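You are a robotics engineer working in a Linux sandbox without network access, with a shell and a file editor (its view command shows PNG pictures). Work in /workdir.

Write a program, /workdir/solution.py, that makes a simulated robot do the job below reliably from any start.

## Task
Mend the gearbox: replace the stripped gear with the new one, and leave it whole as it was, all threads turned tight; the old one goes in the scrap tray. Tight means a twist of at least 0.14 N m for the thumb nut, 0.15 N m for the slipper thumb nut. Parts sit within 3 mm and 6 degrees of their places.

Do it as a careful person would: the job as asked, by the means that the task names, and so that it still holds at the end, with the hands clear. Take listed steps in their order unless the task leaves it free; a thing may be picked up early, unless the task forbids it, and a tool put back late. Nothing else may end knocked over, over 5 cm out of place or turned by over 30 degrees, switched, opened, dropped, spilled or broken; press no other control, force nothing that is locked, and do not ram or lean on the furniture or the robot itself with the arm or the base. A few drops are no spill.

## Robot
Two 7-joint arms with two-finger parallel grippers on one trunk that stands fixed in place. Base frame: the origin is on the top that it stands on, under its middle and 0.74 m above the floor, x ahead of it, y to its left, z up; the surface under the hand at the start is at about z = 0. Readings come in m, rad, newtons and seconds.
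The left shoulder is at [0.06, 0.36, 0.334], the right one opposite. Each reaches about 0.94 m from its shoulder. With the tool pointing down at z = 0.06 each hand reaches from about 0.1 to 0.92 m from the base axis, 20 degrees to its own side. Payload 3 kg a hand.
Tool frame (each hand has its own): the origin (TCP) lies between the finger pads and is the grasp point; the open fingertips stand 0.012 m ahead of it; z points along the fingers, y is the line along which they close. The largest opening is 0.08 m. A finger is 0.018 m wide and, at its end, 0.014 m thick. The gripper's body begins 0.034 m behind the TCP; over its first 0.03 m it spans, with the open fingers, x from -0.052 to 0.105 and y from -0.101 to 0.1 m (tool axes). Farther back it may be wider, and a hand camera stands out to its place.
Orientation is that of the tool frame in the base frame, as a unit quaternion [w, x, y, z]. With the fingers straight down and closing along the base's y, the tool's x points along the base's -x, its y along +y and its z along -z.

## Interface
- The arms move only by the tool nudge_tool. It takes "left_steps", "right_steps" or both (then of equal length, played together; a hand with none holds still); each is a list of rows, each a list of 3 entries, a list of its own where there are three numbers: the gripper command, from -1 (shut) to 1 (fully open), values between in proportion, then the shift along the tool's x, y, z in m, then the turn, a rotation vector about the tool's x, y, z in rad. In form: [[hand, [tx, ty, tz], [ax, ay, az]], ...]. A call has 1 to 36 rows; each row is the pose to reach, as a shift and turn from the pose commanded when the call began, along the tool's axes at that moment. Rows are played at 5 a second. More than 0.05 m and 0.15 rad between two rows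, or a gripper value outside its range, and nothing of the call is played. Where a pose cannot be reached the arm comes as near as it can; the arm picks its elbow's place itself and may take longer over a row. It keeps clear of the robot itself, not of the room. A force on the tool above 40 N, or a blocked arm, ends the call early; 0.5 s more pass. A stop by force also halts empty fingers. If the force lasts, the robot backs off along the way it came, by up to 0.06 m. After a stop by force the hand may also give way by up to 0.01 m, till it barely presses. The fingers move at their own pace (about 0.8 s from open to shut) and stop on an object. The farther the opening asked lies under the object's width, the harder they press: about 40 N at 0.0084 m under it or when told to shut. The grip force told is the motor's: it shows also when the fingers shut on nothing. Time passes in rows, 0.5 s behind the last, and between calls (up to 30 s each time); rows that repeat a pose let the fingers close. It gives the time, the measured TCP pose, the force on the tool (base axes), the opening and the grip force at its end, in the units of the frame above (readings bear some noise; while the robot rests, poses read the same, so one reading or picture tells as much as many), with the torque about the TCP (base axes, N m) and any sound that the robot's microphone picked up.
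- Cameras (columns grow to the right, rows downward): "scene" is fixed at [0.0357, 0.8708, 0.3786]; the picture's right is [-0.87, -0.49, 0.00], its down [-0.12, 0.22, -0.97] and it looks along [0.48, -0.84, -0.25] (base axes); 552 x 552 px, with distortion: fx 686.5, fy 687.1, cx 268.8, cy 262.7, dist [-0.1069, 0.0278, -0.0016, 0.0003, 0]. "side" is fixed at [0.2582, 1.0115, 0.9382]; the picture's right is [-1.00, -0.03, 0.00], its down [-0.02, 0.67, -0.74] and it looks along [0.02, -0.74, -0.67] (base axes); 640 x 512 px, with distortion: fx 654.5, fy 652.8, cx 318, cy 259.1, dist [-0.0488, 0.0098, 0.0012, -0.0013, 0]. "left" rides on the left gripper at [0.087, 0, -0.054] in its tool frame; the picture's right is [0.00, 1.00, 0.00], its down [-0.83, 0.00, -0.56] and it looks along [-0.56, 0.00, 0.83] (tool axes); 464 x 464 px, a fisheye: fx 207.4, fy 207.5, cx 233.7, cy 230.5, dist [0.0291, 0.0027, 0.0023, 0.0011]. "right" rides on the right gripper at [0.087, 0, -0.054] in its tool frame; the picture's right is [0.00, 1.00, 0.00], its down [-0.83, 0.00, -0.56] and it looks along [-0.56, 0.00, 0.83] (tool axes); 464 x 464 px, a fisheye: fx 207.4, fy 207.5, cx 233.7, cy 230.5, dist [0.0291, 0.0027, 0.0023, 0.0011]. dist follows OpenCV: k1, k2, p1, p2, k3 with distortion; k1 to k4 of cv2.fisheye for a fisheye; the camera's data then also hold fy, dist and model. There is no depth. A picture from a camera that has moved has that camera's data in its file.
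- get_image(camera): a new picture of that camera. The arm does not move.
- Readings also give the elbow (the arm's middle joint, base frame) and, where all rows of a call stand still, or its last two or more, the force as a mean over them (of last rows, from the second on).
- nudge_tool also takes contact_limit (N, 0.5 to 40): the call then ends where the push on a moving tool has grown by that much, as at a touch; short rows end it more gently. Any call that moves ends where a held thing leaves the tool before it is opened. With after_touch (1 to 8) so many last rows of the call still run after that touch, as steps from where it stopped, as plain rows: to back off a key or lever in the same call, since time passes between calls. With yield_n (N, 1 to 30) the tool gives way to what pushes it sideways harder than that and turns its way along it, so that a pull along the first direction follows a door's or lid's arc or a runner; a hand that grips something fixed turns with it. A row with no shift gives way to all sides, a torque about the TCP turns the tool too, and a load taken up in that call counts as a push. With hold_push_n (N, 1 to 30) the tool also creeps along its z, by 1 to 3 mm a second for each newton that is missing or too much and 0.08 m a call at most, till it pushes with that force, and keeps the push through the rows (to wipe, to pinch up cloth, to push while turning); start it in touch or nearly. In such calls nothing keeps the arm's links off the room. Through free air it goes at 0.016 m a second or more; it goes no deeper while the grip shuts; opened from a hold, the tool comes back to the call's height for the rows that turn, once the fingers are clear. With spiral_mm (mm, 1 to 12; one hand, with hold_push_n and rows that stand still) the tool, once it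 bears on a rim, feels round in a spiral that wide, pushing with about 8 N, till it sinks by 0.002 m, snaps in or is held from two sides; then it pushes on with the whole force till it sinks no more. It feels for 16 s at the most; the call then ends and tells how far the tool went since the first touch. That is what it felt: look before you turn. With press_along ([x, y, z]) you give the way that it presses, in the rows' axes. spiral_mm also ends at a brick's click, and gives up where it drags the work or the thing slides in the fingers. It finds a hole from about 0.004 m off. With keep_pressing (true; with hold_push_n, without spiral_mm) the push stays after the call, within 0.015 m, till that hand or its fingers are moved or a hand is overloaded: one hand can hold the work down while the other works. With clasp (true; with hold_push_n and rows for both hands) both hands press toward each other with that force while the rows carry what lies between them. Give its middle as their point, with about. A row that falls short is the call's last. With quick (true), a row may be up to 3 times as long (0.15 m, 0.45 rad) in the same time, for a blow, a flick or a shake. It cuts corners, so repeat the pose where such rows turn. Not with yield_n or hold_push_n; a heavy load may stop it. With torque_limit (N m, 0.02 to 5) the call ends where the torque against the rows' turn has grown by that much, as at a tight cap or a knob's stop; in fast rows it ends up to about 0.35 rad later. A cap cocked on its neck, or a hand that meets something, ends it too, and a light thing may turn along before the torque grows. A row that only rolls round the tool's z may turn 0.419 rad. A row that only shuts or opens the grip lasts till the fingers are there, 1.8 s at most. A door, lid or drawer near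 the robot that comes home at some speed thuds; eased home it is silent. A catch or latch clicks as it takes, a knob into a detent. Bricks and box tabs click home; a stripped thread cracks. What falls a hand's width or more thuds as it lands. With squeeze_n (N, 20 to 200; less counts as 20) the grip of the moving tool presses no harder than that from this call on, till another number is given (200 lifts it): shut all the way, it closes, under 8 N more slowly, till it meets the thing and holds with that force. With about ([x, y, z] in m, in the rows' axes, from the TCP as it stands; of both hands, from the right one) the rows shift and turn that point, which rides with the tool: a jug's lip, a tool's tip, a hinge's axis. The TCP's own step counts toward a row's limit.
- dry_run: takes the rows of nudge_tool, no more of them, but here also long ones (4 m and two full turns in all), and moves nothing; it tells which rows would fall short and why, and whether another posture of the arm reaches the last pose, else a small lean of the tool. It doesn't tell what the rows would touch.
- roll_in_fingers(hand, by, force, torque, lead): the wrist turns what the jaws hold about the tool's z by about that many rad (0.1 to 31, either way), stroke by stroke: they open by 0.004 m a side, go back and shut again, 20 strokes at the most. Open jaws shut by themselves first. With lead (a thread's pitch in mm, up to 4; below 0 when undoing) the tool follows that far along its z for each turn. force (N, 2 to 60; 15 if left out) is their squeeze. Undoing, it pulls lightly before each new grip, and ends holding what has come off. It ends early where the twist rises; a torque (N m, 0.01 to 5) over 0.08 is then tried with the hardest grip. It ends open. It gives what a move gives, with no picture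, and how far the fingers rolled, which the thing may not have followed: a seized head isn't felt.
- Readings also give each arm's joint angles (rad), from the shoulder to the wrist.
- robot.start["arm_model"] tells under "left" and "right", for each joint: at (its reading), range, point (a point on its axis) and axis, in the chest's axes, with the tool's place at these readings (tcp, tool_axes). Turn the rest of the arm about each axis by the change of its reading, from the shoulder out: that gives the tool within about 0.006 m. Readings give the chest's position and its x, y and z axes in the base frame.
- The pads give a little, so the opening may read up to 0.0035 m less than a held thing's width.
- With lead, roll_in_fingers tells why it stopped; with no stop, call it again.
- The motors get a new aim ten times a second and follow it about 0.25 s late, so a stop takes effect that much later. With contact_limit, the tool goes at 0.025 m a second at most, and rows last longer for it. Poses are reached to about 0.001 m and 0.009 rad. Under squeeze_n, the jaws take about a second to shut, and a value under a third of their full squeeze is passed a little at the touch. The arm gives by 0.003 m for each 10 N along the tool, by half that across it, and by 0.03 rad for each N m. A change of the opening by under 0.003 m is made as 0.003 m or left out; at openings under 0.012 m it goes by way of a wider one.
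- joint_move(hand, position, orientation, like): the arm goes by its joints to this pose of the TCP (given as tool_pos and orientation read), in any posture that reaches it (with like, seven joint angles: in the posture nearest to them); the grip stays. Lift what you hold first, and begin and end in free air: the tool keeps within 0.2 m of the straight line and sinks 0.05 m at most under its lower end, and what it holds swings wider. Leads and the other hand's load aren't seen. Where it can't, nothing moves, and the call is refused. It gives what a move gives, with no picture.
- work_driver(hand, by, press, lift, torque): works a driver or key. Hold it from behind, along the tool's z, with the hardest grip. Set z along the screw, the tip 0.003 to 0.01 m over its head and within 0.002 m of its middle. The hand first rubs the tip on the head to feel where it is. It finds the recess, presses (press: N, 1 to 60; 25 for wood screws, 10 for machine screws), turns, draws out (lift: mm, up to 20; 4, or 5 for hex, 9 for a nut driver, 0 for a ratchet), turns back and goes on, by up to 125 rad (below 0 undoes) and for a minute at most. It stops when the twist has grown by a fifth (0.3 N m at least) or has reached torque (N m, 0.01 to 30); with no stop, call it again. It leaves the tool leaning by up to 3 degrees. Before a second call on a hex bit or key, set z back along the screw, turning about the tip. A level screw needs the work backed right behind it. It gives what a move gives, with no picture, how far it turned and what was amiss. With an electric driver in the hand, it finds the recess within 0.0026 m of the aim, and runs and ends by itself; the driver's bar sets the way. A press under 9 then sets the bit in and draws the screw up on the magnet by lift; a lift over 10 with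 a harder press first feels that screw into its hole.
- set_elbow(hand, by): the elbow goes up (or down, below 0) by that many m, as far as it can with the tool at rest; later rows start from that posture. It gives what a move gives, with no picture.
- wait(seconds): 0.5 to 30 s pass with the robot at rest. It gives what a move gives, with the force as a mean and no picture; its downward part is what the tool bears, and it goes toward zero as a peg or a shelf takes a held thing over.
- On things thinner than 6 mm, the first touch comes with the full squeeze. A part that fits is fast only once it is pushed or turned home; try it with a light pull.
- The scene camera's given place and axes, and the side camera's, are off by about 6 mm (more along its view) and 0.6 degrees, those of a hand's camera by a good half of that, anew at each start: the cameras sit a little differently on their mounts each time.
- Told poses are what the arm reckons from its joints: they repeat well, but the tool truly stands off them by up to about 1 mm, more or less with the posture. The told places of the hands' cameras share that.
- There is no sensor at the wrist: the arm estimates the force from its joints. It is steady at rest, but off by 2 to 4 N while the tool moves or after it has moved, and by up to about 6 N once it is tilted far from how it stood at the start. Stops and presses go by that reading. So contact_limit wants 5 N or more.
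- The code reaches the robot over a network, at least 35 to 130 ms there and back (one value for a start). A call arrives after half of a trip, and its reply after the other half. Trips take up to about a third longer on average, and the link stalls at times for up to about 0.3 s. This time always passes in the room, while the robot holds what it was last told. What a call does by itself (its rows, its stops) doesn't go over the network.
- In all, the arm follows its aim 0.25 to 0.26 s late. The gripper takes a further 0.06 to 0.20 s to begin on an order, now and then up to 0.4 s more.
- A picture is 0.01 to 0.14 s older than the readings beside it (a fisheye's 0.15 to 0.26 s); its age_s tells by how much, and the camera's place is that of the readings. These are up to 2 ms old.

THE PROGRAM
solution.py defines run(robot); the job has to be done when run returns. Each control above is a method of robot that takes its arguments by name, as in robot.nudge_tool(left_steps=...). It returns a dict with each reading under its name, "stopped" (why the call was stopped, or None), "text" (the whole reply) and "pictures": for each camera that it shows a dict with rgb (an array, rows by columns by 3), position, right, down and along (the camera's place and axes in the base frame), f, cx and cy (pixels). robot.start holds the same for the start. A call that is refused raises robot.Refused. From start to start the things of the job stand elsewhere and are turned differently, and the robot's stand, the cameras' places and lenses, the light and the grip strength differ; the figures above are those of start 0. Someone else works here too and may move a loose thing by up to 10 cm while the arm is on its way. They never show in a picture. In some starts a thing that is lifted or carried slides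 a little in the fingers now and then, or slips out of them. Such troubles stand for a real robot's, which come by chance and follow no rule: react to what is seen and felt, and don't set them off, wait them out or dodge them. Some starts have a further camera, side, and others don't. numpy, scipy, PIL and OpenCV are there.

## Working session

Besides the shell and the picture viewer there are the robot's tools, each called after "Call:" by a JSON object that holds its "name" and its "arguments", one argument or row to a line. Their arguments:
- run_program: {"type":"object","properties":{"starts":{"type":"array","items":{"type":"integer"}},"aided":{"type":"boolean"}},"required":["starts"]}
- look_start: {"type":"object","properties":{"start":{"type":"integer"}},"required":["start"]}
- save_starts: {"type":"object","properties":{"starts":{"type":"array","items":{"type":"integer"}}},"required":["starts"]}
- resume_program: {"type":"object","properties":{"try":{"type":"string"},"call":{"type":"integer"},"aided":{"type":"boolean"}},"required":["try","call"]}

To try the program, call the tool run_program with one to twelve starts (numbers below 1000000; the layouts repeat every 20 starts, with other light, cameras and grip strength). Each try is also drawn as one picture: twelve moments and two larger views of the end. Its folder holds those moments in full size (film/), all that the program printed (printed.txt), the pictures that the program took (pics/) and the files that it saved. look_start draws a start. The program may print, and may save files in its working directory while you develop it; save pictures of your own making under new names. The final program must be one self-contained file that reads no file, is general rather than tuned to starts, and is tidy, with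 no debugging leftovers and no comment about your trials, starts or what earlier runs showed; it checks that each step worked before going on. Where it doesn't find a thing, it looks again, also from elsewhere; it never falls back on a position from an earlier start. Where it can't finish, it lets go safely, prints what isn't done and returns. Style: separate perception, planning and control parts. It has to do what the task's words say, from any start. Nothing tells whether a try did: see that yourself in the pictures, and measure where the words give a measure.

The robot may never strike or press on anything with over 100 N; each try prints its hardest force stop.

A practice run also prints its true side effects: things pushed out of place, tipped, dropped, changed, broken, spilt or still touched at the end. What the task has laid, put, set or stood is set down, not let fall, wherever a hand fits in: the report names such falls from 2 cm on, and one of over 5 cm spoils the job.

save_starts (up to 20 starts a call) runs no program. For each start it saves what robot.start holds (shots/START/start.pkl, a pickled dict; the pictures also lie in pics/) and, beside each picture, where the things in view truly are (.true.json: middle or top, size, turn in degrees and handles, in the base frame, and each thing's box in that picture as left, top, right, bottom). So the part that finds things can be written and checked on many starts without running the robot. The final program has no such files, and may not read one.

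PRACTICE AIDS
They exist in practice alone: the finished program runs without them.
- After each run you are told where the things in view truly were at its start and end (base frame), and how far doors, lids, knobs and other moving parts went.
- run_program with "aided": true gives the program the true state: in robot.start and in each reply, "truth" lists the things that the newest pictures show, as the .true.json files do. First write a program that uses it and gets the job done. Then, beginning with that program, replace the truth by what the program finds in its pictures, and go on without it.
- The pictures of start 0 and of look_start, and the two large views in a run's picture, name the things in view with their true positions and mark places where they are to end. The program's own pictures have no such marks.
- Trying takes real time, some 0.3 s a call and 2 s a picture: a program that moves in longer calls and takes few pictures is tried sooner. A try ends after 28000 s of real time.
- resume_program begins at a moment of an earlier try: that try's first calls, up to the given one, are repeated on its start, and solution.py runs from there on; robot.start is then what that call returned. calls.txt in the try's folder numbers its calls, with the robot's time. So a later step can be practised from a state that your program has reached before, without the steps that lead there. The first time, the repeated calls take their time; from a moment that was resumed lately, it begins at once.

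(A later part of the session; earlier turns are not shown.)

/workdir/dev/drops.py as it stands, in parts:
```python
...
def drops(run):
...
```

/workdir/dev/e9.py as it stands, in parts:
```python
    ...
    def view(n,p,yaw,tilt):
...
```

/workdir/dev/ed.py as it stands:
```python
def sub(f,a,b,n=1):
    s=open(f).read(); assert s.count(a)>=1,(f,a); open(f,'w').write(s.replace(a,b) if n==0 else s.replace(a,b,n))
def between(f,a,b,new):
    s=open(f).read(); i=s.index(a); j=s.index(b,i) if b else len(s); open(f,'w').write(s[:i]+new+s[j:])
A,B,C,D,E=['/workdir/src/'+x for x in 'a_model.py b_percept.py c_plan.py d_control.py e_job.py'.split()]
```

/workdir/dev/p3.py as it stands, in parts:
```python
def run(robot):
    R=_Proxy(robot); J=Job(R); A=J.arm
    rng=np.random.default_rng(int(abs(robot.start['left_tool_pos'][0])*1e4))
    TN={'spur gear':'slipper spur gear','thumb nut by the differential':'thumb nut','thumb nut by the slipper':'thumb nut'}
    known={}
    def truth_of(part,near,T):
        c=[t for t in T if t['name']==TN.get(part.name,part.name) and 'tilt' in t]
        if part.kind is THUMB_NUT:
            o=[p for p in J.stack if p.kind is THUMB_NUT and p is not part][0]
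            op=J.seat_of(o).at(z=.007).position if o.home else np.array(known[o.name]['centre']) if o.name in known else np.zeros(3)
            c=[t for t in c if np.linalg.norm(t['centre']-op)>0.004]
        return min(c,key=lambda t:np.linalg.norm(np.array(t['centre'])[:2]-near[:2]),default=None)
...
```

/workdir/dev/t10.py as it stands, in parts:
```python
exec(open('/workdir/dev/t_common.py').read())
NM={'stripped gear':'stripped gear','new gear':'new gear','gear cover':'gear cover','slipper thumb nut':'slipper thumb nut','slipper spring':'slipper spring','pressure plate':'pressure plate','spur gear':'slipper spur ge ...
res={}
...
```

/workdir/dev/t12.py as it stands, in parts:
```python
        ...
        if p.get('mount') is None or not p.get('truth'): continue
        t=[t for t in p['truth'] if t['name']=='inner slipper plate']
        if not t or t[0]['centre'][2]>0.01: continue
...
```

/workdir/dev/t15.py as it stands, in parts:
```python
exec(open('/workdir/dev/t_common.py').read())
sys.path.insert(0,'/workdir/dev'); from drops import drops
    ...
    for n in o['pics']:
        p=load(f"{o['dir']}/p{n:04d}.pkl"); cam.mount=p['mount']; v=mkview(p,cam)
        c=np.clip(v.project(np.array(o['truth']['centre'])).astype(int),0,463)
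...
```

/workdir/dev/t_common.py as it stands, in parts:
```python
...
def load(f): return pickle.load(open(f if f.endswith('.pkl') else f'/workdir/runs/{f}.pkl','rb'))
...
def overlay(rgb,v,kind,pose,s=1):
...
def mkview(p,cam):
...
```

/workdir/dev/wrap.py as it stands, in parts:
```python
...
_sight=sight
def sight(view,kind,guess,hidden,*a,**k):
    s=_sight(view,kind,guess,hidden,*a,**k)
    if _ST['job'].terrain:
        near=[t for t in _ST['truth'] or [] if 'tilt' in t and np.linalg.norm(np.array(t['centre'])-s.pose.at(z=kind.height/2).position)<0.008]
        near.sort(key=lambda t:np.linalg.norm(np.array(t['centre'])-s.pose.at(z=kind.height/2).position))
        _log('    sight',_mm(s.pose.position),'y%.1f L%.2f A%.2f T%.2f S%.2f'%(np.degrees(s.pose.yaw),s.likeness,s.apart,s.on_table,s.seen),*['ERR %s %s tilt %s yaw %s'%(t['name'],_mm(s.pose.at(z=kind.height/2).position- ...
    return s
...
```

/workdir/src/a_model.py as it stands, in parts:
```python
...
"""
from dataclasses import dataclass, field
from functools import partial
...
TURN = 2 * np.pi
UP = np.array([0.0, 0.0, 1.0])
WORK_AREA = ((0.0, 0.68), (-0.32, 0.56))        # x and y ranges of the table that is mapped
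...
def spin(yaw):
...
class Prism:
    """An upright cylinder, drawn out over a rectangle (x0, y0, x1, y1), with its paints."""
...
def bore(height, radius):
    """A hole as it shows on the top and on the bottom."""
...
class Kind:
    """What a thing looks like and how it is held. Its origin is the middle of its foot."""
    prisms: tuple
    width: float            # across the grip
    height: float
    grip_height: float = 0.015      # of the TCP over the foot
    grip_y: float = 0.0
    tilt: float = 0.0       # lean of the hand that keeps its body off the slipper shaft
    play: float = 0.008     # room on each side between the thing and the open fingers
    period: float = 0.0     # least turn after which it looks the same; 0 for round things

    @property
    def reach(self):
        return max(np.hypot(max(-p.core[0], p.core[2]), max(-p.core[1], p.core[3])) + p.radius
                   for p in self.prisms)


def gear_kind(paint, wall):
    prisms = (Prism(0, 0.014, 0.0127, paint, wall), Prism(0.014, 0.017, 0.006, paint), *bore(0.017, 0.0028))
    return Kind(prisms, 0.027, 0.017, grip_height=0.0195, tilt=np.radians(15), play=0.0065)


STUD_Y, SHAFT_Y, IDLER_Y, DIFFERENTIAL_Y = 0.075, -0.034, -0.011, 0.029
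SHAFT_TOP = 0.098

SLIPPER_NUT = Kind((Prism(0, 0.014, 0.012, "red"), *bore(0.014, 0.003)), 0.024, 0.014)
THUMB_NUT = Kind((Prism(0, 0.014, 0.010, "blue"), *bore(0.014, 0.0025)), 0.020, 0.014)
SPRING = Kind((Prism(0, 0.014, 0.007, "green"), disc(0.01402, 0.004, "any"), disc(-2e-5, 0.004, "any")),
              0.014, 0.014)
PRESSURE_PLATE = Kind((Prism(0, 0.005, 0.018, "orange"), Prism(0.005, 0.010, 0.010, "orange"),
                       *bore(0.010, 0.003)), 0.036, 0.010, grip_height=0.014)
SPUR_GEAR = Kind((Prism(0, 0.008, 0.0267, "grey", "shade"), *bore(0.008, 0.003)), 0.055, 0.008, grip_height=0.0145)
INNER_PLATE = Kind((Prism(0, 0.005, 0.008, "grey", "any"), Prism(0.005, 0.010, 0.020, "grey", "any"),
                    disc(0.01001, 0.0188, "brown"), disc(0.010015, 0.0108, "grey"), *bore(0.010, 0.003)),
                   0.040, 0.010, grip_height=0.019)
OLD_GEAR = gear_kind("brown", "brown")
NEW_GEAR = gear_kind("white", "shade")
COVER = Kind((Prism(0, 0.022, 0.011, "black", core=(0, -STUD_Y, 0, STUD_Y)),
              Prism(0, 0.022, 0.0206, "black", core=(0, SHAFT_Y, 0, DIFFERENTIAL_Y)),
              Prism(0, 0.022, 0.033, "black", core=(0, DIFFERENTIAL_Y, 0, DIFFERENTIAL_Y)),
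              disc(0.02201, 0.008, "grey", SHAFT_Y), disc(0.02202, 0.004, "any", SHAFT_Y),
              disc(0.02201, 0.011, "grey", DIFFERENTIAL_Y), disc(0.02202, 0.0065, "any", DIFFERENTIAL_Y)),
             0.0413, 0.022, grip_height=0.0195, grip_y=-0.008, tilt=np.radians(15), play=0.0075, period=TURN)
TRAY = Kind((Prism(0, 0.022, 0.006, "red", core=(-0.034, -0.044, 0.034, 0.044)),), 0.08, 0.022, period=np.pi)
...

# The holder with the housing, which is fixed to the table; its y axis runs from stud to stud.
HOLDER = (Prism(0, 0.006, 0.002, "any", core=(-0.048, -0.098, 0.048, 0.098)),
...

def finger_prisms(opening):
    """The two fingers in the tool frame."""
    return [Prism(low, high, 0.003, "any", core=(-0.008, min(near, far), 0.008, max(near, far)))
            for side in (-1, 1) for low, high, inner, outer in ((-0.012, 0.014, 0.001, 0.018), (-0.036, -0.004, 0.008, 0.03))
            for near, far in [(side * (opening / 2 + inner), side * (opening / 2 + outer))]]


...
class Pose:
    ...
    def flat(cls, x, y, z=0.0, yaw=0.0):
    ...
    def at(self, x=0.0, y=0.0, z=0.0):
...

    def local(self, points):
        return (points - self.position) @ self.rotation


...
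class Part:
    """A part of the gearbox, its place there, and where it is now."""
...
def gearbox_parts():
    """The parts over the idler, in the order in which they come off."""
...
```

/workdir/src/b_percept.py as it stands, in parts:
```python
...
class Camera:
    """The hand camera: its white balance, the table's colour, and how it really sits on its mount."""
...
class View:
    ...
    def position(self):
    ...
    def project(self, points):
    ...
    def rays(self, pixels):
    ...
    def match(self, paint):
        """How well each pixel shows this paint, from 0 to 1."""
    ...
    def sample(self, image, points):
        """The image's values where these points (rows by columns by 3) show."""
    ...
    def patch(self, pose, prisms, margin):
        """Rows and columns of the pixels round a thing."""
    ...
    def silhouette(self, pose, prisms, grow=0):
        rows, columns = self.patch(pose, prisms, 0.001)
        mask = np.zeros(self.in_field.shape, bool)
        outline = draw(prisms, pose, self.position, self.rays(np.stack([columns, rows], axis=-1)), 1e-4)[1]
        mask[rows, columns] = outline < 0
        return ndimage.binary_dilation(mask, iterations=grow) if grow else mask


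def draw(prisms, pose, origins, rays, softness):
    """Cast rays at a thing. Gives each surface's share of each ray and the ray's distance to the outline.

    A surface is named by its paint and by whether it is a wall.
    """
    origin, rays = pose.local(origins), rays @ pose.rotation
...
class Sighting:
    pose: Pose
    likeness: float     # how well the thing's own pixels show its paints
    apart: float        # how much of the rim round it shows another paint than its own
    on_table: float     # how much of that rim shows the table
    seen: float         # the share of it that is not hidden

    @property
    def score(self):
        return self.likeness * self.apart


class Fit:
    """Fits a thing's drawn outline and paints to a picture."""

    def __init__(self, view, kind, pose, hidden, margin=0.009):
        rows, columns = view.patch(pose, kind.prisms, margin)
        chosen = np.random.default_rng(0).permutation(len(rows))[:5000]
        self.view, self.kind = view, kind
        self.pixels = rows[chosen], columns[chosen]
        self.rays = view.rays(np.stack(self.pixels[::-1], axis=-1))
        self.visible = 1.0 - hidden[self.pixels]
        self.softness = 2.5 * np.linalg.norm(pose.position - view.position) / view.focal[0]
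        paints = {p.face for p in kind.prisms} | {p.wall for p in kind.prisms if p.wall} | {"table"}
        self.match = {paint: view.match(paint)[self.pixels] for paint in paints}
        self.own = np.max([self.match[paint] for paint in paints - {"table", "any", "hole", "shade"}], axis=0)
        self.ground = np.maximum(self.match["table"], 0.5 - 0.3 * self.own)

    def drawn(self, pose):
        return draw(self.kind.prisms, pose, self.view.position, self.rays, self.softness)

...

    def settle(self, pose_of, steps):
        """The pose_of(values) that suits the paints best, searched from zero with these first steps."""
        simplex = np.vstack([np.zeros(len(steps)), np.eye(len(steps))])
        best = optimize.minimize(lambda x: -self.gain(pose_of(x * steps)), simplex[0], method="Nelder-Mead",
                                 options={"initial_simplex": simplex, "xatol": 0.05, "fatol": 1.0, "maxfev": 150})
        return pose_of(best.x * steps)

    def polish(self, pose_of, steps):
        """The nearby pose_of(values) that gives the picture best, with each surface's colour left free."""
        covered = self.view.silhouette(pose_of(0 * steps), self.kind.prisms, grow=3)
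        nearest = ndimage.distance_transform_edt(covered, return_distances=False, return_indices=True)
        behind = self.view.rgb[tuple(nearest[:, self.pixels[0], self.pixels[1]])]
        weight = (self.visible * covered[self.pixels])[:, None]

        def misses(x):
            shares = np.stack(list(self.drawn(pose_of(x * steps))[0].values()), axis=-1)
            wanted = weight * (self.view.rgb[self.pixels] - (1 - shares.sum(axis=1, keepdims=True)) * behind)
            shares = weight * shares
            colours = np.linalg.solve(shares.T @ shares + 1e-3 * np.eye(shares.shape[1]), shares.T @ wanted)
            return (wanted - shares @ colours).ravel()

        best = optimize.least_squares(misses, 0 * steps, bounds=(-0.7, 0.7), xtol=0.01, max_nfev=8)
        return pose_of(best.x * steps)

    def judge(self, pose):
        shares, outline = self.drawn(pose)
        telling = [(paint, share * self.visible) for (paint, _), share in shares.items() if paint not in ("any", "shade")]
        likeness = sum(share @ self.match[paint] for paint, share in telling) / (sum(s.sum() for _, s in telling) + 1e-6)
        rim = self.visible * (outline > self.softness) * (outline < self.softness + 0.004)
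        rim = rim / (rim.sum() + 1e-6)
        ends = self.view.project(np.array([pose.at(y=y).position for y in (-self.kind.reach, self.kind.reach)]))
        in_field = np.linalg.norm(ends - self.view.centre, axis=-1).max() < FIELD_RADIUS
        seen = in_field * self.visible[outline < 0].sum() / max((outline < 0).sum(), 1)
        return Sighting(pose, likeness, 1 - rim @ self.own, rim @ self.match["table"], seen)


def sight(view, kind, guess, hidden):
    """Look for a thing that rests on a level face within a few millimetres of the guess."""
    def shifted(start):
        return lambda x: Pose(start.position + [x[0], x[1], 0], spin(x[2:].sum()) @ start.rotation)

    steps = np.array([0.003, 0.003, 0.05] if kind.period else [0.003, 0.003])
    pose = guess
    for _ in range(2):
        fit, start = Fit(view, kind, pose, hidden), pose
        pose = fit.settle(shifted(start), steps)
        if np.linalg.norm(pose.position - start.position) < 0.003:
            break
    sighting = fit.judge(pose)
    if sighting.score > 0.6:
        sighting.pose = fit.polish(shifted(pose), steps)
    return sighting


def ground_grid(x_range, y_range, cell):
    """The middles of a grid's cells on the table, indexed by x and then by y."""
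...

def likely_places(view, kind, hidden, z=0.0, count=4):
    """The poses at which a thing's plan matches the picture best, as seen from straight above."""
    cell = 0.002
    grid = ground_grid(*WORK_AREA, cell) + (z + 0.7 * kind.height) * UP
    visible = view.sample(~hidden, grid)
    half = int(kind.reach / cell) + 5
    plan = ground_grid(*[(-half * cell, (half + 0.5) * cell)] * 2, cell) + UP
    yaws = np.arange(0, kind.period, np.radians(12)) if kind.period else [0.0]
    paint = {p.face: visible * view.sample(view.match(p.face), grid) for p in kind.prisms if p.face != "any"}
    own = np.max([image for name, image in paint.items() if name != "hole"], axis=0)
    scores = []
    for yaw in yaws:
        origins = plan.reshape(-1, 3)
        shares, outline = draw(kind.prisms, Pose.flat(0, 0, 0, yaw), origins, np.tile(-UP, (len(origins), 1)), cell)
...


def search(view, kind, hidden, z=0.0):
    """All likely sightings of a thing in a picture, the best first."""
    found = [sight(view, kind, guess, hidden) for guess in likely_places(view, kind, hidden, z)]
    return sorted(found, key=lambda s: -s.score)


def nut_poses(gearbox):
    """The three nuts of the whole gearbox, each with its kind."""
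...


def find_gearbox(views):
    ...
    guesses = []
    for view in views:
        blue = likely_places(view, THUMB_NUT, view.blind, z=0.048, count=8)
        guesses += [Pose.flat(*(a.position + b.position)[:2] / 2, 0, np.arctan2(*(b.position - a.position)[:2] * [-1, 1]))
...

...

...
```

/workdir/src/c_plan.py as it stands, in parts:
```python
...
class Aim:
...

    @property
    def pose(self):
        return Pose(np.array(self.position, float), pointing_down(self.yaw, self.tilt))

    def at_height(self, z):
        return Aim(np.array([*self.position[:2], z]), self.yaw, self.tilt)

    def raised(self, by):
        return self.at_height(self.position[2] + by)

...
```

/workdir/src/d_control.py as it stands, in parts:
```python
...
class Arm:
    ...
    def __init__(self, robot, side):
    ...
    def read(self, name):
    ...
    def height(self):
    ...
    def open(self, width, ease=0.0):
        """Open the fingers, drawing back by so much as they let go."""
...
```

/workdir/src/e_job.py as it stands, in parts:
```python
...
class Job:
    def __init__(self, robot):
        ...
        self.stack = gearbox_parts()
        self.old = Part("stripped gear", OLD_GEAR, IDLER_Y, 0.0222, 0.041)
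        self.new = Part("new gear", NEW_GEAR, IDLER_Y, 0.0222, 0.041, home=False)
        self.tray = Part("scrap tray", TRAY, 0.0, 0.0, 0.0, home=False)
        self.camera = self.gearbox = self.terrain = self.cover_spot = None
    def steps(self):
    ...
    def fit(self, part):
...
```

View /workdir/t1.png

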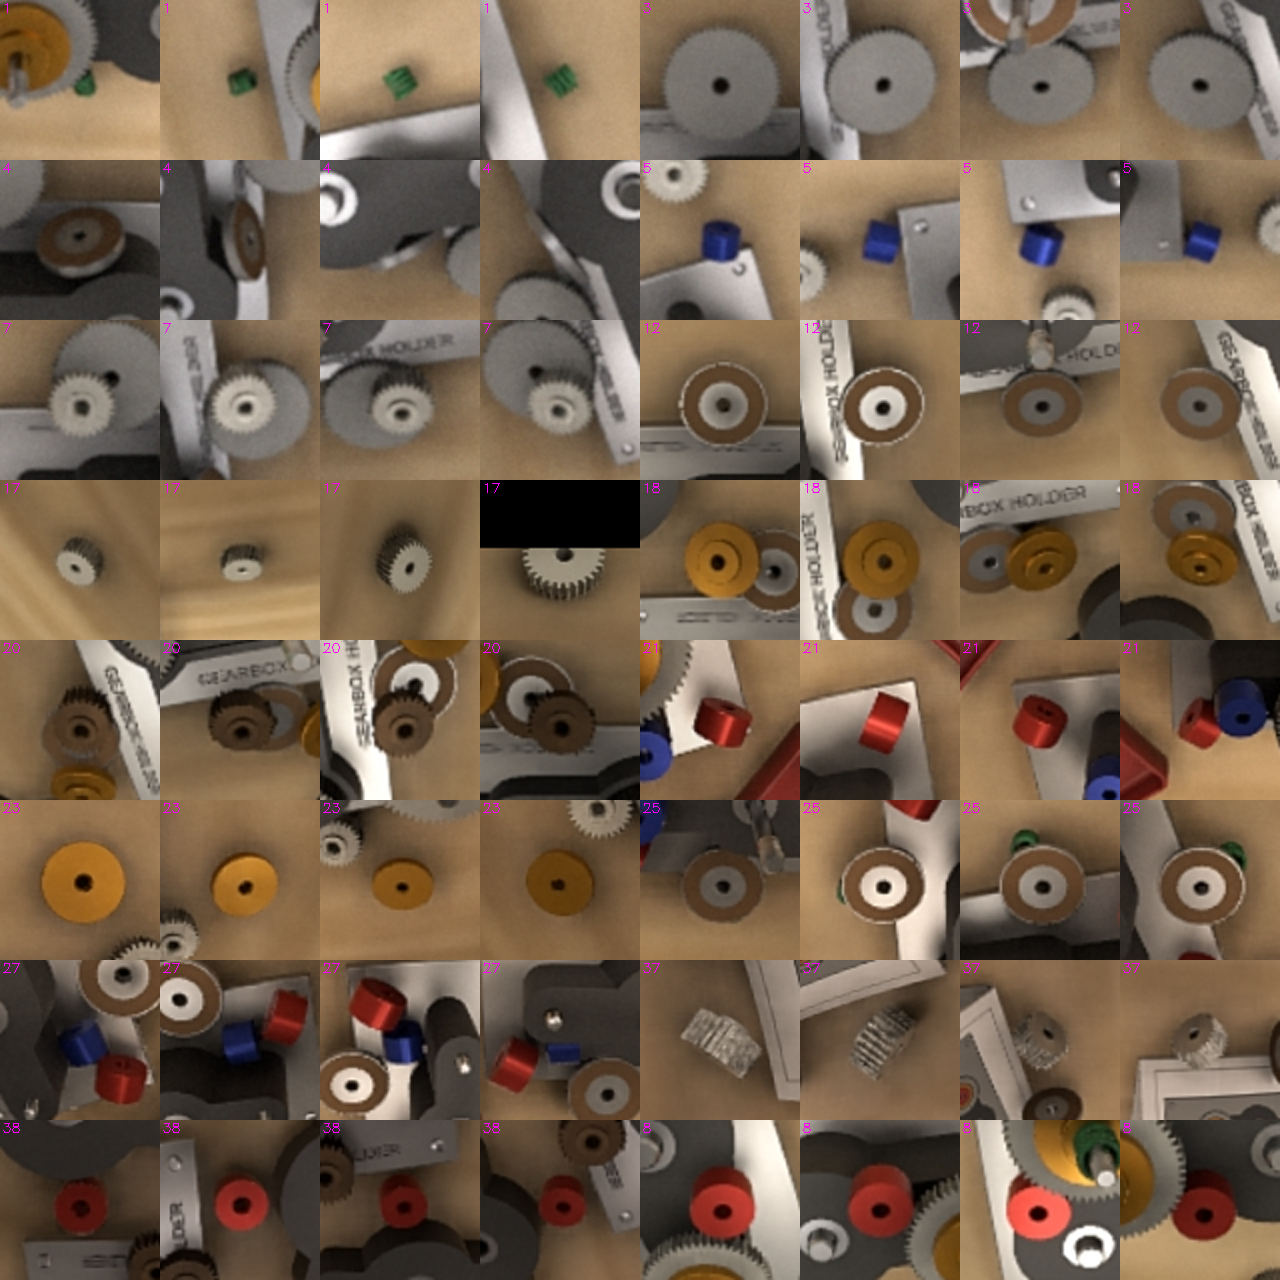

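```bash
cd /workdir
cat > /tmp/e2.py <<'E'
exec(open('/workdir/dev/ed.py').read())
sub(A,"from dataclasses import dataclass, field","from dataclasses import dataclass, field, replace")
sub(A,'''    period: float = 0.0     # least turn after which it looks the same; 0 for round things
''','''    period: float = 0.0     # least turn after which it looks the same; 0 for round things
    two_sided: bool = False     # whether it serves as well upside down
''')
sub(A,'''def gear_kind(paint, wall):''','''def paints_of(prisms):
    return {paint for p in prisms for paint in (p.face, p.wall) if paint}


def gear_kind(paint, wall, two_sided):''')
sub(A,"tilt=np.radians(15), play=0.0065)","tilt=np.radians(15), play=0.0065, two_sided=two_sided)")
sub(A,'gear_kind("brown", "brown")','gear_kind("brown", "brown", two_sided=True)')
sub(A,'gear_kind("white", "shade")','gear_kind("white", "shade", two_sided=False)')
sub(A,"*bore(0.014, 0.003)), 0.024, 0.014)","*bore(0.014, 0.003)), 0.024, 0.014, two_sided=True)")
sub(A,"*bore(0.014, 0.0025)), 0.020, 0.014)","*bore(0.014, 0.0025)), 0.020, 0.014, two_sided=True)")
sub(A,"              0.014, 0.014)","              0.014, 0.014, two_sided=True)")
sub(A,"*bore(0.008, 0.003)), 0.055, 0.008, grip_height=0.0145)","*bore(0.008, 0.003)),\n                 0.055, 0.008, grip_height=0.0145, two_sided=True)")
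sub(A,"0.040, 0.010, grip_height=0.019)","0.040, 0.010, grip_height=0.016, tilt=np.radians(15))")
between(A,"# The holder with the housing","def finger_prisms",'''# What stays fixed to the table when the parts are off: holder, housing, differential, shaft and studs.
# Its y axis runs from stud to stud.
HOUSING = (Prism(0, 0.008, 0.002, "shade", core=(-0.048, -0.098, 0.048, 0.098)),
           *(replace(p, low=0.008, high=0.026) for p in COVER.prisms[:3]),
           *(Prism(0.026, top, radius, "shade", core=(0, y, 0, y)) for y, radius, top in (
               (DIFFERENTIAL_Y, 0.026, 0.041), (DIFFERENTIAL_Y, 0.006, 0.056), (SHAFT_Y, 0.011, 0.041),
               (SHAFT_Y, 0.003, SHAFT_TOP), (STUD_Y, 0.003, 0.055), (-STUD_Y, 0.003, 0.055))))


''')
sub(A,'''    def local(self, points):''','''    @property
    def lean(self):
        return np.arccos(np.clip(self.rotation[2, 2], -1, 1))

    def turned(self, turn, height):
        """Turned by a rotation vector about the point at this height on its axis."""
        return Pose(self.at(z=height).position, Rotation.from_rotvec(turn).as_matrix() @ self.rotation).at(z=-height)

    def local(self, points):''')
s=open(A).read().rstrip('\n')+'''


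def gearbox_prisms(parts):
    """The shape of the gearbox with those of the parts that are home."""
    return [*HOUSING, *(replace(p, low=p.low + part.seat, high=p.high + part.seat,
                                core=tuple(np.add(p.core, [0, part.station] * 2)))
                        for part in parts if part.home for p in part.kind.prisms if p.high > p.low)]


'''
open(A,'w').write(s)

sub(B,'''        return ndimage.binary_dilation(mask, iterations=grow) if grow else mask
''','''        return ndimage.binary_dilation(mask, iterations=grow) if grow else mask

    def explained(self, things):
        """How well the table and these things, each a pose and prisms, account for each pixel."""
        return np.max([self.match("table"), *(
            np.max([self.match(paint) for paint in paints_of(prisms) - {"any", "hole"}], axis=0)
            * self.silhouette(pose, prisms, grow=2) for pose, prisms in things)], axis=0)
''')
between(B,"    on_table: float ","    @property\n    def score",'''    on_table: float     # how much of that rim shows the table or other known things
    seen: float         # the share of it that is not hidden
    news: float         # the share of it that known things do not account for

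''')
between(B,"    def __init__(self, view, kind, pose, hidden, margin","    def drawn(self",'''    def __init__(self, view, kind, pose, hidden, known=None, samples=5000):
        rows, columns = view.patch(pose, kind.prisms, 0.009)
        chosen = np.random.default_rng(0).permutation(len(rows))[:samples]
        self.view, self.kind = view, kind
        self.pixels = rows[chosen], columns[chosen]
        self.rays = view.rays(np.stack(self.pixels[::-1], axis=-1))
        self.visible = (1.0 - hidden[self.pixels]) * max(len(rows) / samples, 1.0)
        self.softness = 2.5 * np.linalg.norm(pose.position - view.position) / view.focal[0]
        self.match = {paint: view.match(paint)[self.pixels] for paint in paints_of(kind.prisms)}
        self.own = np.max([self.match[paint] for paint in set(self.match) - {"any", "hole", "shade"}], axis=0)
        self.known = (view.match("table") if known is None else known)[self.pixels]
        self.ground = np.maximum(self.known, 0.5 - 0.3 * self.own)

''')
between(B,"    def settle(self","    def polish",'')
sub(B,'''class Fit:
''','''def settle(fits, pose_of, steps):
    """The pose_of(values) that suits the paints in all fits best, searched from zero with these first steps."""
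    simplex = np.vstack([np.zeros(len(steps)), np.eye(len(steps))])
    best = optimize.minimize(lambda x: -sum(fit.gain(pose_of(x * steps)) for fit in fits), simplex[0], method="Nelder-Mead",
                             options={"initial_simplex": simplex, "xatol": 0.05, "fatol": 1.0, "maxfev": 50 * len(steps)})
    return pose_of(best.x * steps)


class Fit:
''')
sub(B,"pose = fit.settle(shifted(start), steps)","pose = settle([fit], shifted(start), steps)")
between(B,"        seen = in_field * self.visible","def sight(",'''        inside = (self.visible > 0) & (outline < 0)
        seen = in_field * inside.sum() / max((outline < 0).sum(), 1)
        news = inside @ (1 - self.known) / max(inside.sum(), 1)
        return Sighting(pose, likeness, 1 - rim @ np.minimum(self.own, 1 - self.known), rim @ self.known, seen, news)


''')
between(B,"def likely_places(","def search(",'''def likely_places(views, usable, kind, levels=(0.0,), attitudes=(np.eye(3),), count=4):
    """The poses, with the foot at one of these levels, at which a thing's plan matches the pictures best.

    For each view, usable holds the weight of each pixel's paint and the mask of those that show the scene.
    """
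    cell = 0.002
    half = int(kind.reach / cell) + 5
    plan = ground_grid(*[(-half * cell, (half + 0.5) * cell)] * 2, cell) + UP
    turns = [spin(yaw) @ attitude for attitude in attitudes
             for yaw in (np.arange(0, kind.period, np.radians(12)) if kind.period else [0.0])]
    names = {p.face for p in kind.prisms} - {"any"}
    templates = []
    for turn in turns:
        shares, outline = draw(kind.prisms, Pose(np.zeros(3), turn), plan.reshape(-1, 3), np.tile(-UP, (plan.size // 3, 1)), cell)
        rim = (outline > 0.002) & (outline < 0.008)
        templates.append({"own": -0.8 * rim / rim.sum(), **{name: shares[name, False] / (outline < 0).sum() for name in names}})
    scores = []
    for z in levels:
        grid = ground_grid(*WORK_AREA, cell) + (z + 0.7 * kind.height) * UP
        sight_lines = np.maximum(sum(view.sample(mask, grid) for view, (_, mask) in zip(views, usable)), min(len(views), 2))
        paint = {name: sum(view.sample(view.match(name) * weight * mask, grid) for view, (weight, mask) in zip(views, usable))
                 / sight_lines for name in names}
        paint["own"] = np.max([paint[name] for name in names - {"hole"}], axis=0)
        scores += [sum(cv2.filter2D(paint[name], -1, weights.reshape(plan.shape[:2]).astype(np.float32))
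                       for name, weights in template.items()) for template in templates]
    best = np.max(scores, axis=0)
    peaks = np.argwhere((best == ndimage.maximum_filter(best, 9)) & (best > 0.22))
    places = []
    for peak in sorted(map(tuple, peaks), key=lambda p: -best[p])[:count]:
        level, turn = divmod(np.argmax([score[peak] for score in scores]), len(turns))
        middle = np.array([*grid[peak][:2], levels[level] + kind.height / 2])
        places.append(Pose(middle, turns[turn]).at(z=-kind.height / 2))
    return places


''')
sub(B,"for guess in likely_places(view, kind, hidden, z)]","for guess in likely_places([view], [(1.0, ~hidden)], kind, [z])]")
sub(B,"likely_places(view, THUMB_NUT, view.blind, z=0.048, count=8)","likely_places([view], [(1.0, ~view.blind)], THUMB_NUT, [0.048], count=8)")
sub(B,"def nut_poses(",'''def fit_freely(views, known, kind, guess, cover):
    """Fit a thing in any attitude near the guess to several pictures. cover(view, z) masks what hides that height."""
    middle = kind.height / 2
    hidden = [view.blind | cover(view, guess.at(z=middle).position[2] + 0.006) for view in views]

    def fits(pose, samples):
        return [Fit(view, kind, pose, *masks, samples) for view, *masks in zip(views, hidden, known)]

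    def gain(pose):
        return sum(fit.gain(pose) for fit in fits(pose, 3000))

    def refined(pose, shift, turn, samples):
        def moved(x):
            return Pose(pose.position + x[:3], pose.rotation).turned(pose.rotation[:, :len(x) - 3] @ x[3:], middle)
        turns = [turn / 4, turn, turn / 4] if kind.period else [turn, turn]
        return settle(fits(pose, samples), moved, np.array([shift] * 3 + turns))

    starts = [guess]
    if not kind.period:
        leans = [(0, 1), (45, 6), (90, 8), (135, 6), (180, 1)][:3 if kind.two_sided else 5]
        starts = [guess.turned(np.radians(lean) * spin(k * TURN / count)[0], middle) for lean, count in leans for k in range(count)]
        starts = [starts[0], *sorted(starts[1:], key=gain)[-3:]]
    pose = max((refined(start, 0.004, 0.3, 800) for start in starts), key=gain)
    sides = [pose] if kind.two_sided else [pose, pose.turned(np.pi * pose.rotation[:, 1], middle)]
    pose = max((refined(refined(side, 0.003, 0.15, 1500), 0.001, 0.08, 2500) for side in sides), key=gain)
    judged = [fit.judge(pose) for fit in fits(pose, 3000)]
    marks = np.array([(s.likeness, s.apart, s.on_table, s.seen, s.news) for s in judged])
    if kind.two_sided and pose.lean > np.pi / 2:
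        pose = pose.turned(np.pi * pose.rotation[:, 1], middle)
    return Sighting(pose, *marks[:, 3] ** 2 @ marks / max(marks[:, 3] @ marks[:, 3], 1.5))


def locate(views, kind, things):
    """Sightings, the best first, of a thing that may lie in any way. The first of the known things is the gearbox."""
    known = [view.explained(things) for view in views]
    gearbox, shape = things[0]

    def cover(view, z):
        return view.silhouette(gearbox, [replace(p, low=max(p.low, min(z, p.high - 1e-4))) for p in shape if p.high > min(z, 0.09)])

    attitudes = [np.eye(3)] if kind.two_sided else [np.eye(3), np.diag([-1.0, 1.0, -1.0])]
    usable = [(1 - explained, ~view.blind) for view, explained in zip(views, known)]
    guesses = likely_places(views, usable, kind, (0.0, 0.009, 0.02, 0.034, 0.048, 0.062), attitudes, count=3)
    return sorted((fit_freely(views, known, kind, guess, cover) for guess in guesses), key=lambda s: -s.score)


def nut_poses(''')
E
python3 /tmp/e2.py && cat > dev/t16.py <<'E'
exec(open('/workdir/dev/t_common.py').read())
sys.path.insert(0,'/workdir/dev'); from drops import drops
import re
from multiprocessing import Pool
RUN=sys.argv[1]; D=drops(RUN)
def case(i):
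    o=D[i]; cam=Camera(load(sorted(glob.glob(o['dir']+'/p*.pkl'))[0])); V=[]; T={}
    for n in o['pics']:
        p=load(f"{o['dir']}/p{n:04d}.pkl"); cam.mount=p['mount']; V.append(mkview(p,cam))
        for t in p['truth']:
            if 'tilt' in t: T[t['name'],tuple(np.round(t['centre'],2))]=t
    g=[t for (n,_),t in T.items() if n=='differential gear'][0]['centre']; G=Pose.flat(g[0],g[1]-0.029)
    parts=gearbox_parts()+[Part("stripped gear", OLD_GEAR, IDLER_Y, 0.0222, 0.041),Part("new gear", NEW_GEAR, IDLER_Y, 0.0222, 0.041)]
    for p in parts: p.home=p.name in o['home']
    part=[p for p in parts if p.name==o['part']][0]
    K={'slipper thumb nut':SLIPPER_NUT,'thumb nut':THUMB_NUT,'slipper spring':SPRING,'pressure plate':PRESSURE_PLATE,'slipper spur gear':SPUR_GEAR,'inner slipper plate':INNER_PLATE,'gear cover':COVER,'new gear':NEW_GEAR,'stripped gear':OLD_GEAR,'scrap tray':TRAY}
    things=[(G,gearbox_prisms(parts))]+[(Pose.flat(*t['centre'][:2],t['centre'][2]-K[n].height/2,np.radians(t['yaw']+90)),K[n].prisms) for (n,_),t in T.items() if n in K and np.linalg.norm(np.subtract(t['centre'],o['truth']['centre']))>0.004]
    t0=time.time(); F=locate(V,part.kind,things); t=o['truth']; k=part.kind
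    s=f"{i} {o['part'][:14]:14s} d{np.linalg.norm(np.subtract(t['centre'][:2],o['at'][:2])):.2f} z{t['centre'][2]*1e3:.0f} tilt{t['tilt']:4d} {time.time()-t0:.0f}s"
    for f in F: s+=' | e(%.0f,%.0f,%.0f) lean%.0f L%.2f A%.2f S%.2f N%.2f'%(*(1e3*(f.pose.at(z=k.height/2).position-t['centre'])),np.degrees(f.pose.lean),f.likeness,f.apart,f.seen,f.news)
    ims=[]
    for v in V[:4]:
        c=np.clip(v.project(np.array(t['centre'])).astype(int),0,463); rgb=np.clip(v.rgb,0,255).astype(np.uint8)
        if F: rgb=overlay(rgb,v,k,F[0].pose)
        im=cv2.resize(np.pad(rgb,((40,40),(40,40),(0,0)))[c[1]:c[1]+80,c[0]:c[0]+80],None,fx=2,fy=2,interpolation=cv2.INTER_CUBIC); cv2.putText(im,str(i),(2,12),0,0.45,(255,0,255),1); ims.append(im)
    return s,ims+[ims[0]*0]*(4-len(ims))
idx=[int(x) for x in sys.argv[2:]] or [i for i,o in enumerate(D) if o['truth']]
with Pool(2) as P: R=P.map(case,idx)
for s,_ in R: print(s)
grid([im for _,ims in R[:16] for im in ims],8)
E
export OMP_NUM_THREADS=1 OPENBLAS_NUM_THREADS=1; time python3 dev/t16.py 022
```

```text
0 slipper thumb  d0.50 z12 tilt  90 9s | e(688,737,-62) lean27 L0.58 A0.67 S0.67 N0.67 | e(284,79,-5) lean45 L0.56 A0.62 S0.67 N0.66 | e(270,100,4) lean48 L0.51 A0.61 S0.67 N0.64
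1 slipper spring d0.06 z7 tilt  90 5s | e(0,1,-1) lean89 L0.77 A1.00 S0.96 N0.92
2 pressure plate d0.19 z5 tilt 180 9s | e(1,0,4) lean2 L0.92 A1.00 S0.89 N1.00
3 spur gear      d0.02 z9 tilt  11 13s | e(-0,-0,1) lean12 L0.99 A1.00 S0.99 N0.70 | e(-183,150,16) lean73 L0.97 A0.55 S0.89 N0.99 | e(239,-64,39) lean81 L0.79 A0.29 S0.77 N0.81
4 inner slipper  d0.02 z27 tilt  75 33s | e(-171,105,19) lean120 L0.96 A0.25 S0.98 N0.99 | e(-167,104,21) lean118 L0.97 A0.06 S0.95 N1.00 | e(164,27,64) lean115 L0.51 A0.06 S0.57 N0.60
5 thumb nut by t d0.02 z10 tilt  90 6s | e(-0,0,0) lean88 L0.85 A1.00 S1.00 N0.95
6 thumb nut by t d0.01 z7 tilt   0 8s | e(-0,0,3) lean90 L0.89 A0.99 S1.00 N1.00 | e(224,57,59) lean86 L0.00 A0.67 S0.67 N0.67 | e(240,-31,54) lean83 L0.00 A0.00 S0.00 N0.00
7 new gear       d0.00 z23 tilt  10 16s | e(-244,-80,-13) lean20 L0.87 A0.69 S0.91 N0.95 | e(-177,155,-1) lean83 L0.85 A0.33 S0.81 N0.91 | e(221,80,16) lean101 L0.94 A0.23 S0.97 N0.99
8 slipper thumb  d0.00 z55 tilt   0 11s | e(0,1,1) lean3 L0.89 A1.00 S0.96 N0.97 | e(201,25,-4) lean43 L0.35 A0.81 S0.74 N0.82 | e(208,21,-5) lean54 L0.35 A0.78 S0.71 N0.78
9 slipper spring d0.00 z55 tilt   0 9s | e(0,-0,1) lean90 L0.94 A1.00 S1.00 N0.88 | e(278,82,-4) lean50 L0.57 A0.66 S0.67 N0.67 | e(275,80,-3) lean49 L0.57 A0.66 S0.67 N0.67
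10 pressure plate d0.15 z5 tilt   0 10s | e(-0,-1,1) lean2 L0.93 A1.00 S1.00 N1.00
11 spur gear      d0.15 z4 tilt   0 12s | e(0,-0,2) lean2 L0.98 A0.90 S1.00 N0.99 | e(-452,-38,13) lean38 L0.56 A0.47 S0.40 N0.55 | e(-452,-38,13) lean38 L0.56 A0.47 S0.40 N0.55
12 inner slipper  d0.01 z6 tilt   9 27s | e(-171,140,25) lean117 L0.95 A0.40 S0.99 N0.99 | e(-171,140,25) lean117 L0.95 A0.40 S0.99 N0.99 | e(155,22,95) lean113 L0.63 A0.18 S0.67 N0.65
13 thumb nut by t d0.02 z7 tilt   0 6s | e(0,0,3) lean87 L0.87 A1.00 S1.00 N0.96
14 thumb nut by t d0.00 z15 tilt   0 8s | e(1,-0,2) lean90 L0.89 A0.99 S1.00 N0.96 | e(251,-62,56) lean56 L0.00 A0.00 S0.00 N0.00 | e(304,-92,19) lean17 L0.00 A0.00 S0.00 N0.00
15 gear cover     d0.07 z11 tilt   0 71s | e(0,0,-0) lean1 L0.76 A1.00 S1.00 N0.97 | e(286,-28,23) lean21 L0.25 A0.14 S0.16 N0.25 | e(-201,-2,47) lean97 L0.07 A0.03 S0.02 N0.07
16 stripped gear  d0.08 z9 tilt   0 11s | e(0,-1,-1) lean1 L0.84 A0.99 S1.00 N0.88 | e(-15,-322,-3) lean32 L0.56 A0.82 S0.92 N0.55 | e(-14,-303,12) lean33 L0.48 A0.71 S0.83 N0.51
17 new gear       d0.17 z9 tilt 180 20s | e(1,1,1) lean177 L0.93 A1.00 S1.00 N0.99 | e(1,1,1) lean177 L0.93 A1.00 S1.00 N0.99 | e(336,-46,68) lean23 L0.92 A0.30 S0.98 N0.99
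18 pressure plate d0.02 z11 tilt  19 9s | e(1,1,-5) lean161 L0.94 A1.00 S1.00 N0.99
19 thumb nut by t d0.14 z10 tilt  90 7s | e(0,-0,0) lean79 L0.81 A0.99 S1.00 N1.00
20 stripped gear  d0.01 z21 tilt   7 3s
21 slipper thumb  d0.04 z20 tilt  90 12s | e(0,-1,1) lean89 L0.90 A0.99 S0.98 N0.95 | e(180,-83,28) lean61 L0.20 A0.89 S0.80 N0.82 | e(282,-97,4) lean79 L0.00 A0.00 S0.00 N0.00
22 slipper spring d0.00 z7 tilt   0 10s | e(0,0,-0) lean88 L0.79 A1.00 S1.00 N0.93 | e(50,227,64) lean28 L0.99 A0.29 S1.00 N1.00 | e(-82,195,63) lean74 L0.16 A0.16 S0.09 N0.18
23 pressure plate d0.07 z5 tilt 180 10s | e(0,0,0) lean178 L0.95 A1.00 S1.00 N1.00
24 spur gear      d0.05 z9 tilt  11 16s | e(-0,-1,1) lean11 L0.98 A1.00 S1.00 N0.96 | e(-155,158,25) lean59 L0.95 A0.34 S0.96 N1.00 | e(186,64,87) lean83 L0.62 A0.24 S0.59 N0.63
25 inner slipper  d0.01 z13 tilt   3 29s | e(146,234,1) lean112 L0.62 A0.56 S0.54 N0.68 | e(138,-89,11) lean118 L0.90 A0.37 S0.96 N1.00 | e(-233,140,41) lean109 L0.64 A0.17 S0.64 N0.66
26 thumb nut by t d0.00 z55 tilt   0 4s
27 thumb nut by t d0.02 z18 tilt  90 9s | e(-1,0,1) lean88 L0.91 A0.98 S0.96 N0.95 | e(-328,136,58) lean22 L0.57 A0.59 S0.67 N0.67 | e(-334,140,56) lean23 L0.57 A0.57 S0.67 N0.67
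28 stripped gear  d0.00 z17 tilt   0 12s | e(-1,-0,-1) lean4 L0.88 A1.00 S1.00 N0.63 | e(158,-253,-7) lean41 L0.46 A0.56 S0.69 N0.46 | e(313,453,61) lean12 L0.09 A0.09 S0.04 N0.09
29 slipper thumb  d0.00 z7 tilt   0 10s | e(1,-0,1) lean4 L0.90 A1.00 S1.00 N0.99 | e(306,160,6) lean74 L0.53 A0.77 S0.71 N0.77 | e(287,144,18) lean77 L0.52 A0.69 S0.68 N0.71
30 slipper spring d0.00 z55 tilt   0 8s | e(1,0,1) lean88 L0.93 A1.00 S1.00 N0.90 | e(-93,229,-13) lean56 L0.98 A0.12 S0.94 N1.00
31 pressure plate d0.20 z5 tilt 180 10s | e(0,-1,-1) lean178 L0.93 A1.00 S1.00 N1.00
32 spur gear      d0.08 z4 tilt 180 16s | e(2,0,1) lean1 L0.99 A1.00 S1.00 N1.00 | e(99,86,50) lean88 L0.96 A0.30 S0.90 N1.00 | e(-290,147,38) lean74 L0.76 A0.16 S0.70 N0.77
33 inner slipper  d0.18 z20 tilt  90 31s | e(17,-57,13) lean127 L0.95 A0.35 S1.00 N0.99 | e(-12,76,45) lean117 L0.93 A0.21 S0.88 N0.98 | e(-364,129,35) lean111 L0.72 A0.02 S0.67 N0.74
34 thumb nut by t d0.12 z10 tilt  90 6s | e(1,2,0) lean83 L0.82 A1.00 S1.00 N1.00
35 thumb nut by t d0.02 z15 tilt   0 9s | e(2,0,0) lean3 L0.86 A1.00 S0.96 N0.98 | e(117,-440,6) lean25 L0.55 A0.64 S0.67 N0.67 | e(306,-40,5) lean53 L0.00 A0.00 S0.00 N0.00
36 stripped gear  d0.03 z17 tilt   0 9s | e(0,-3,-3) lean79 L0.91 A0.96 S0.96 N0.62 | e(-282,-4,36) lean39 L0.05 A0.64 S0.67 N0.67
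37 new gear       d0.09 z14 tilt  90 21s | e(-82,-343,13) lean126 L0.62 A0.66 S0.68 N0.70 | e(27,48,51) lean97 L0.94 A0.33 S0.94 N0.97 | e(32,-17,24) lean12 L0.94 A0.20 S1.00 N1.00
38 slipper thumb  d0.03 z7 tilt 180 8s | e(1,-0,0) lean5 L0.91 A1.00 S1.00 N1.00 | e(202,-349,1) lean46 L0.55 A0.58 S0.67 N0.65 | e(444,229,23) lean52 L0.48 A0.67 S0.67 N0.67
real	4m46.536s
user	8m56.353s
sys	0m5.259s
```

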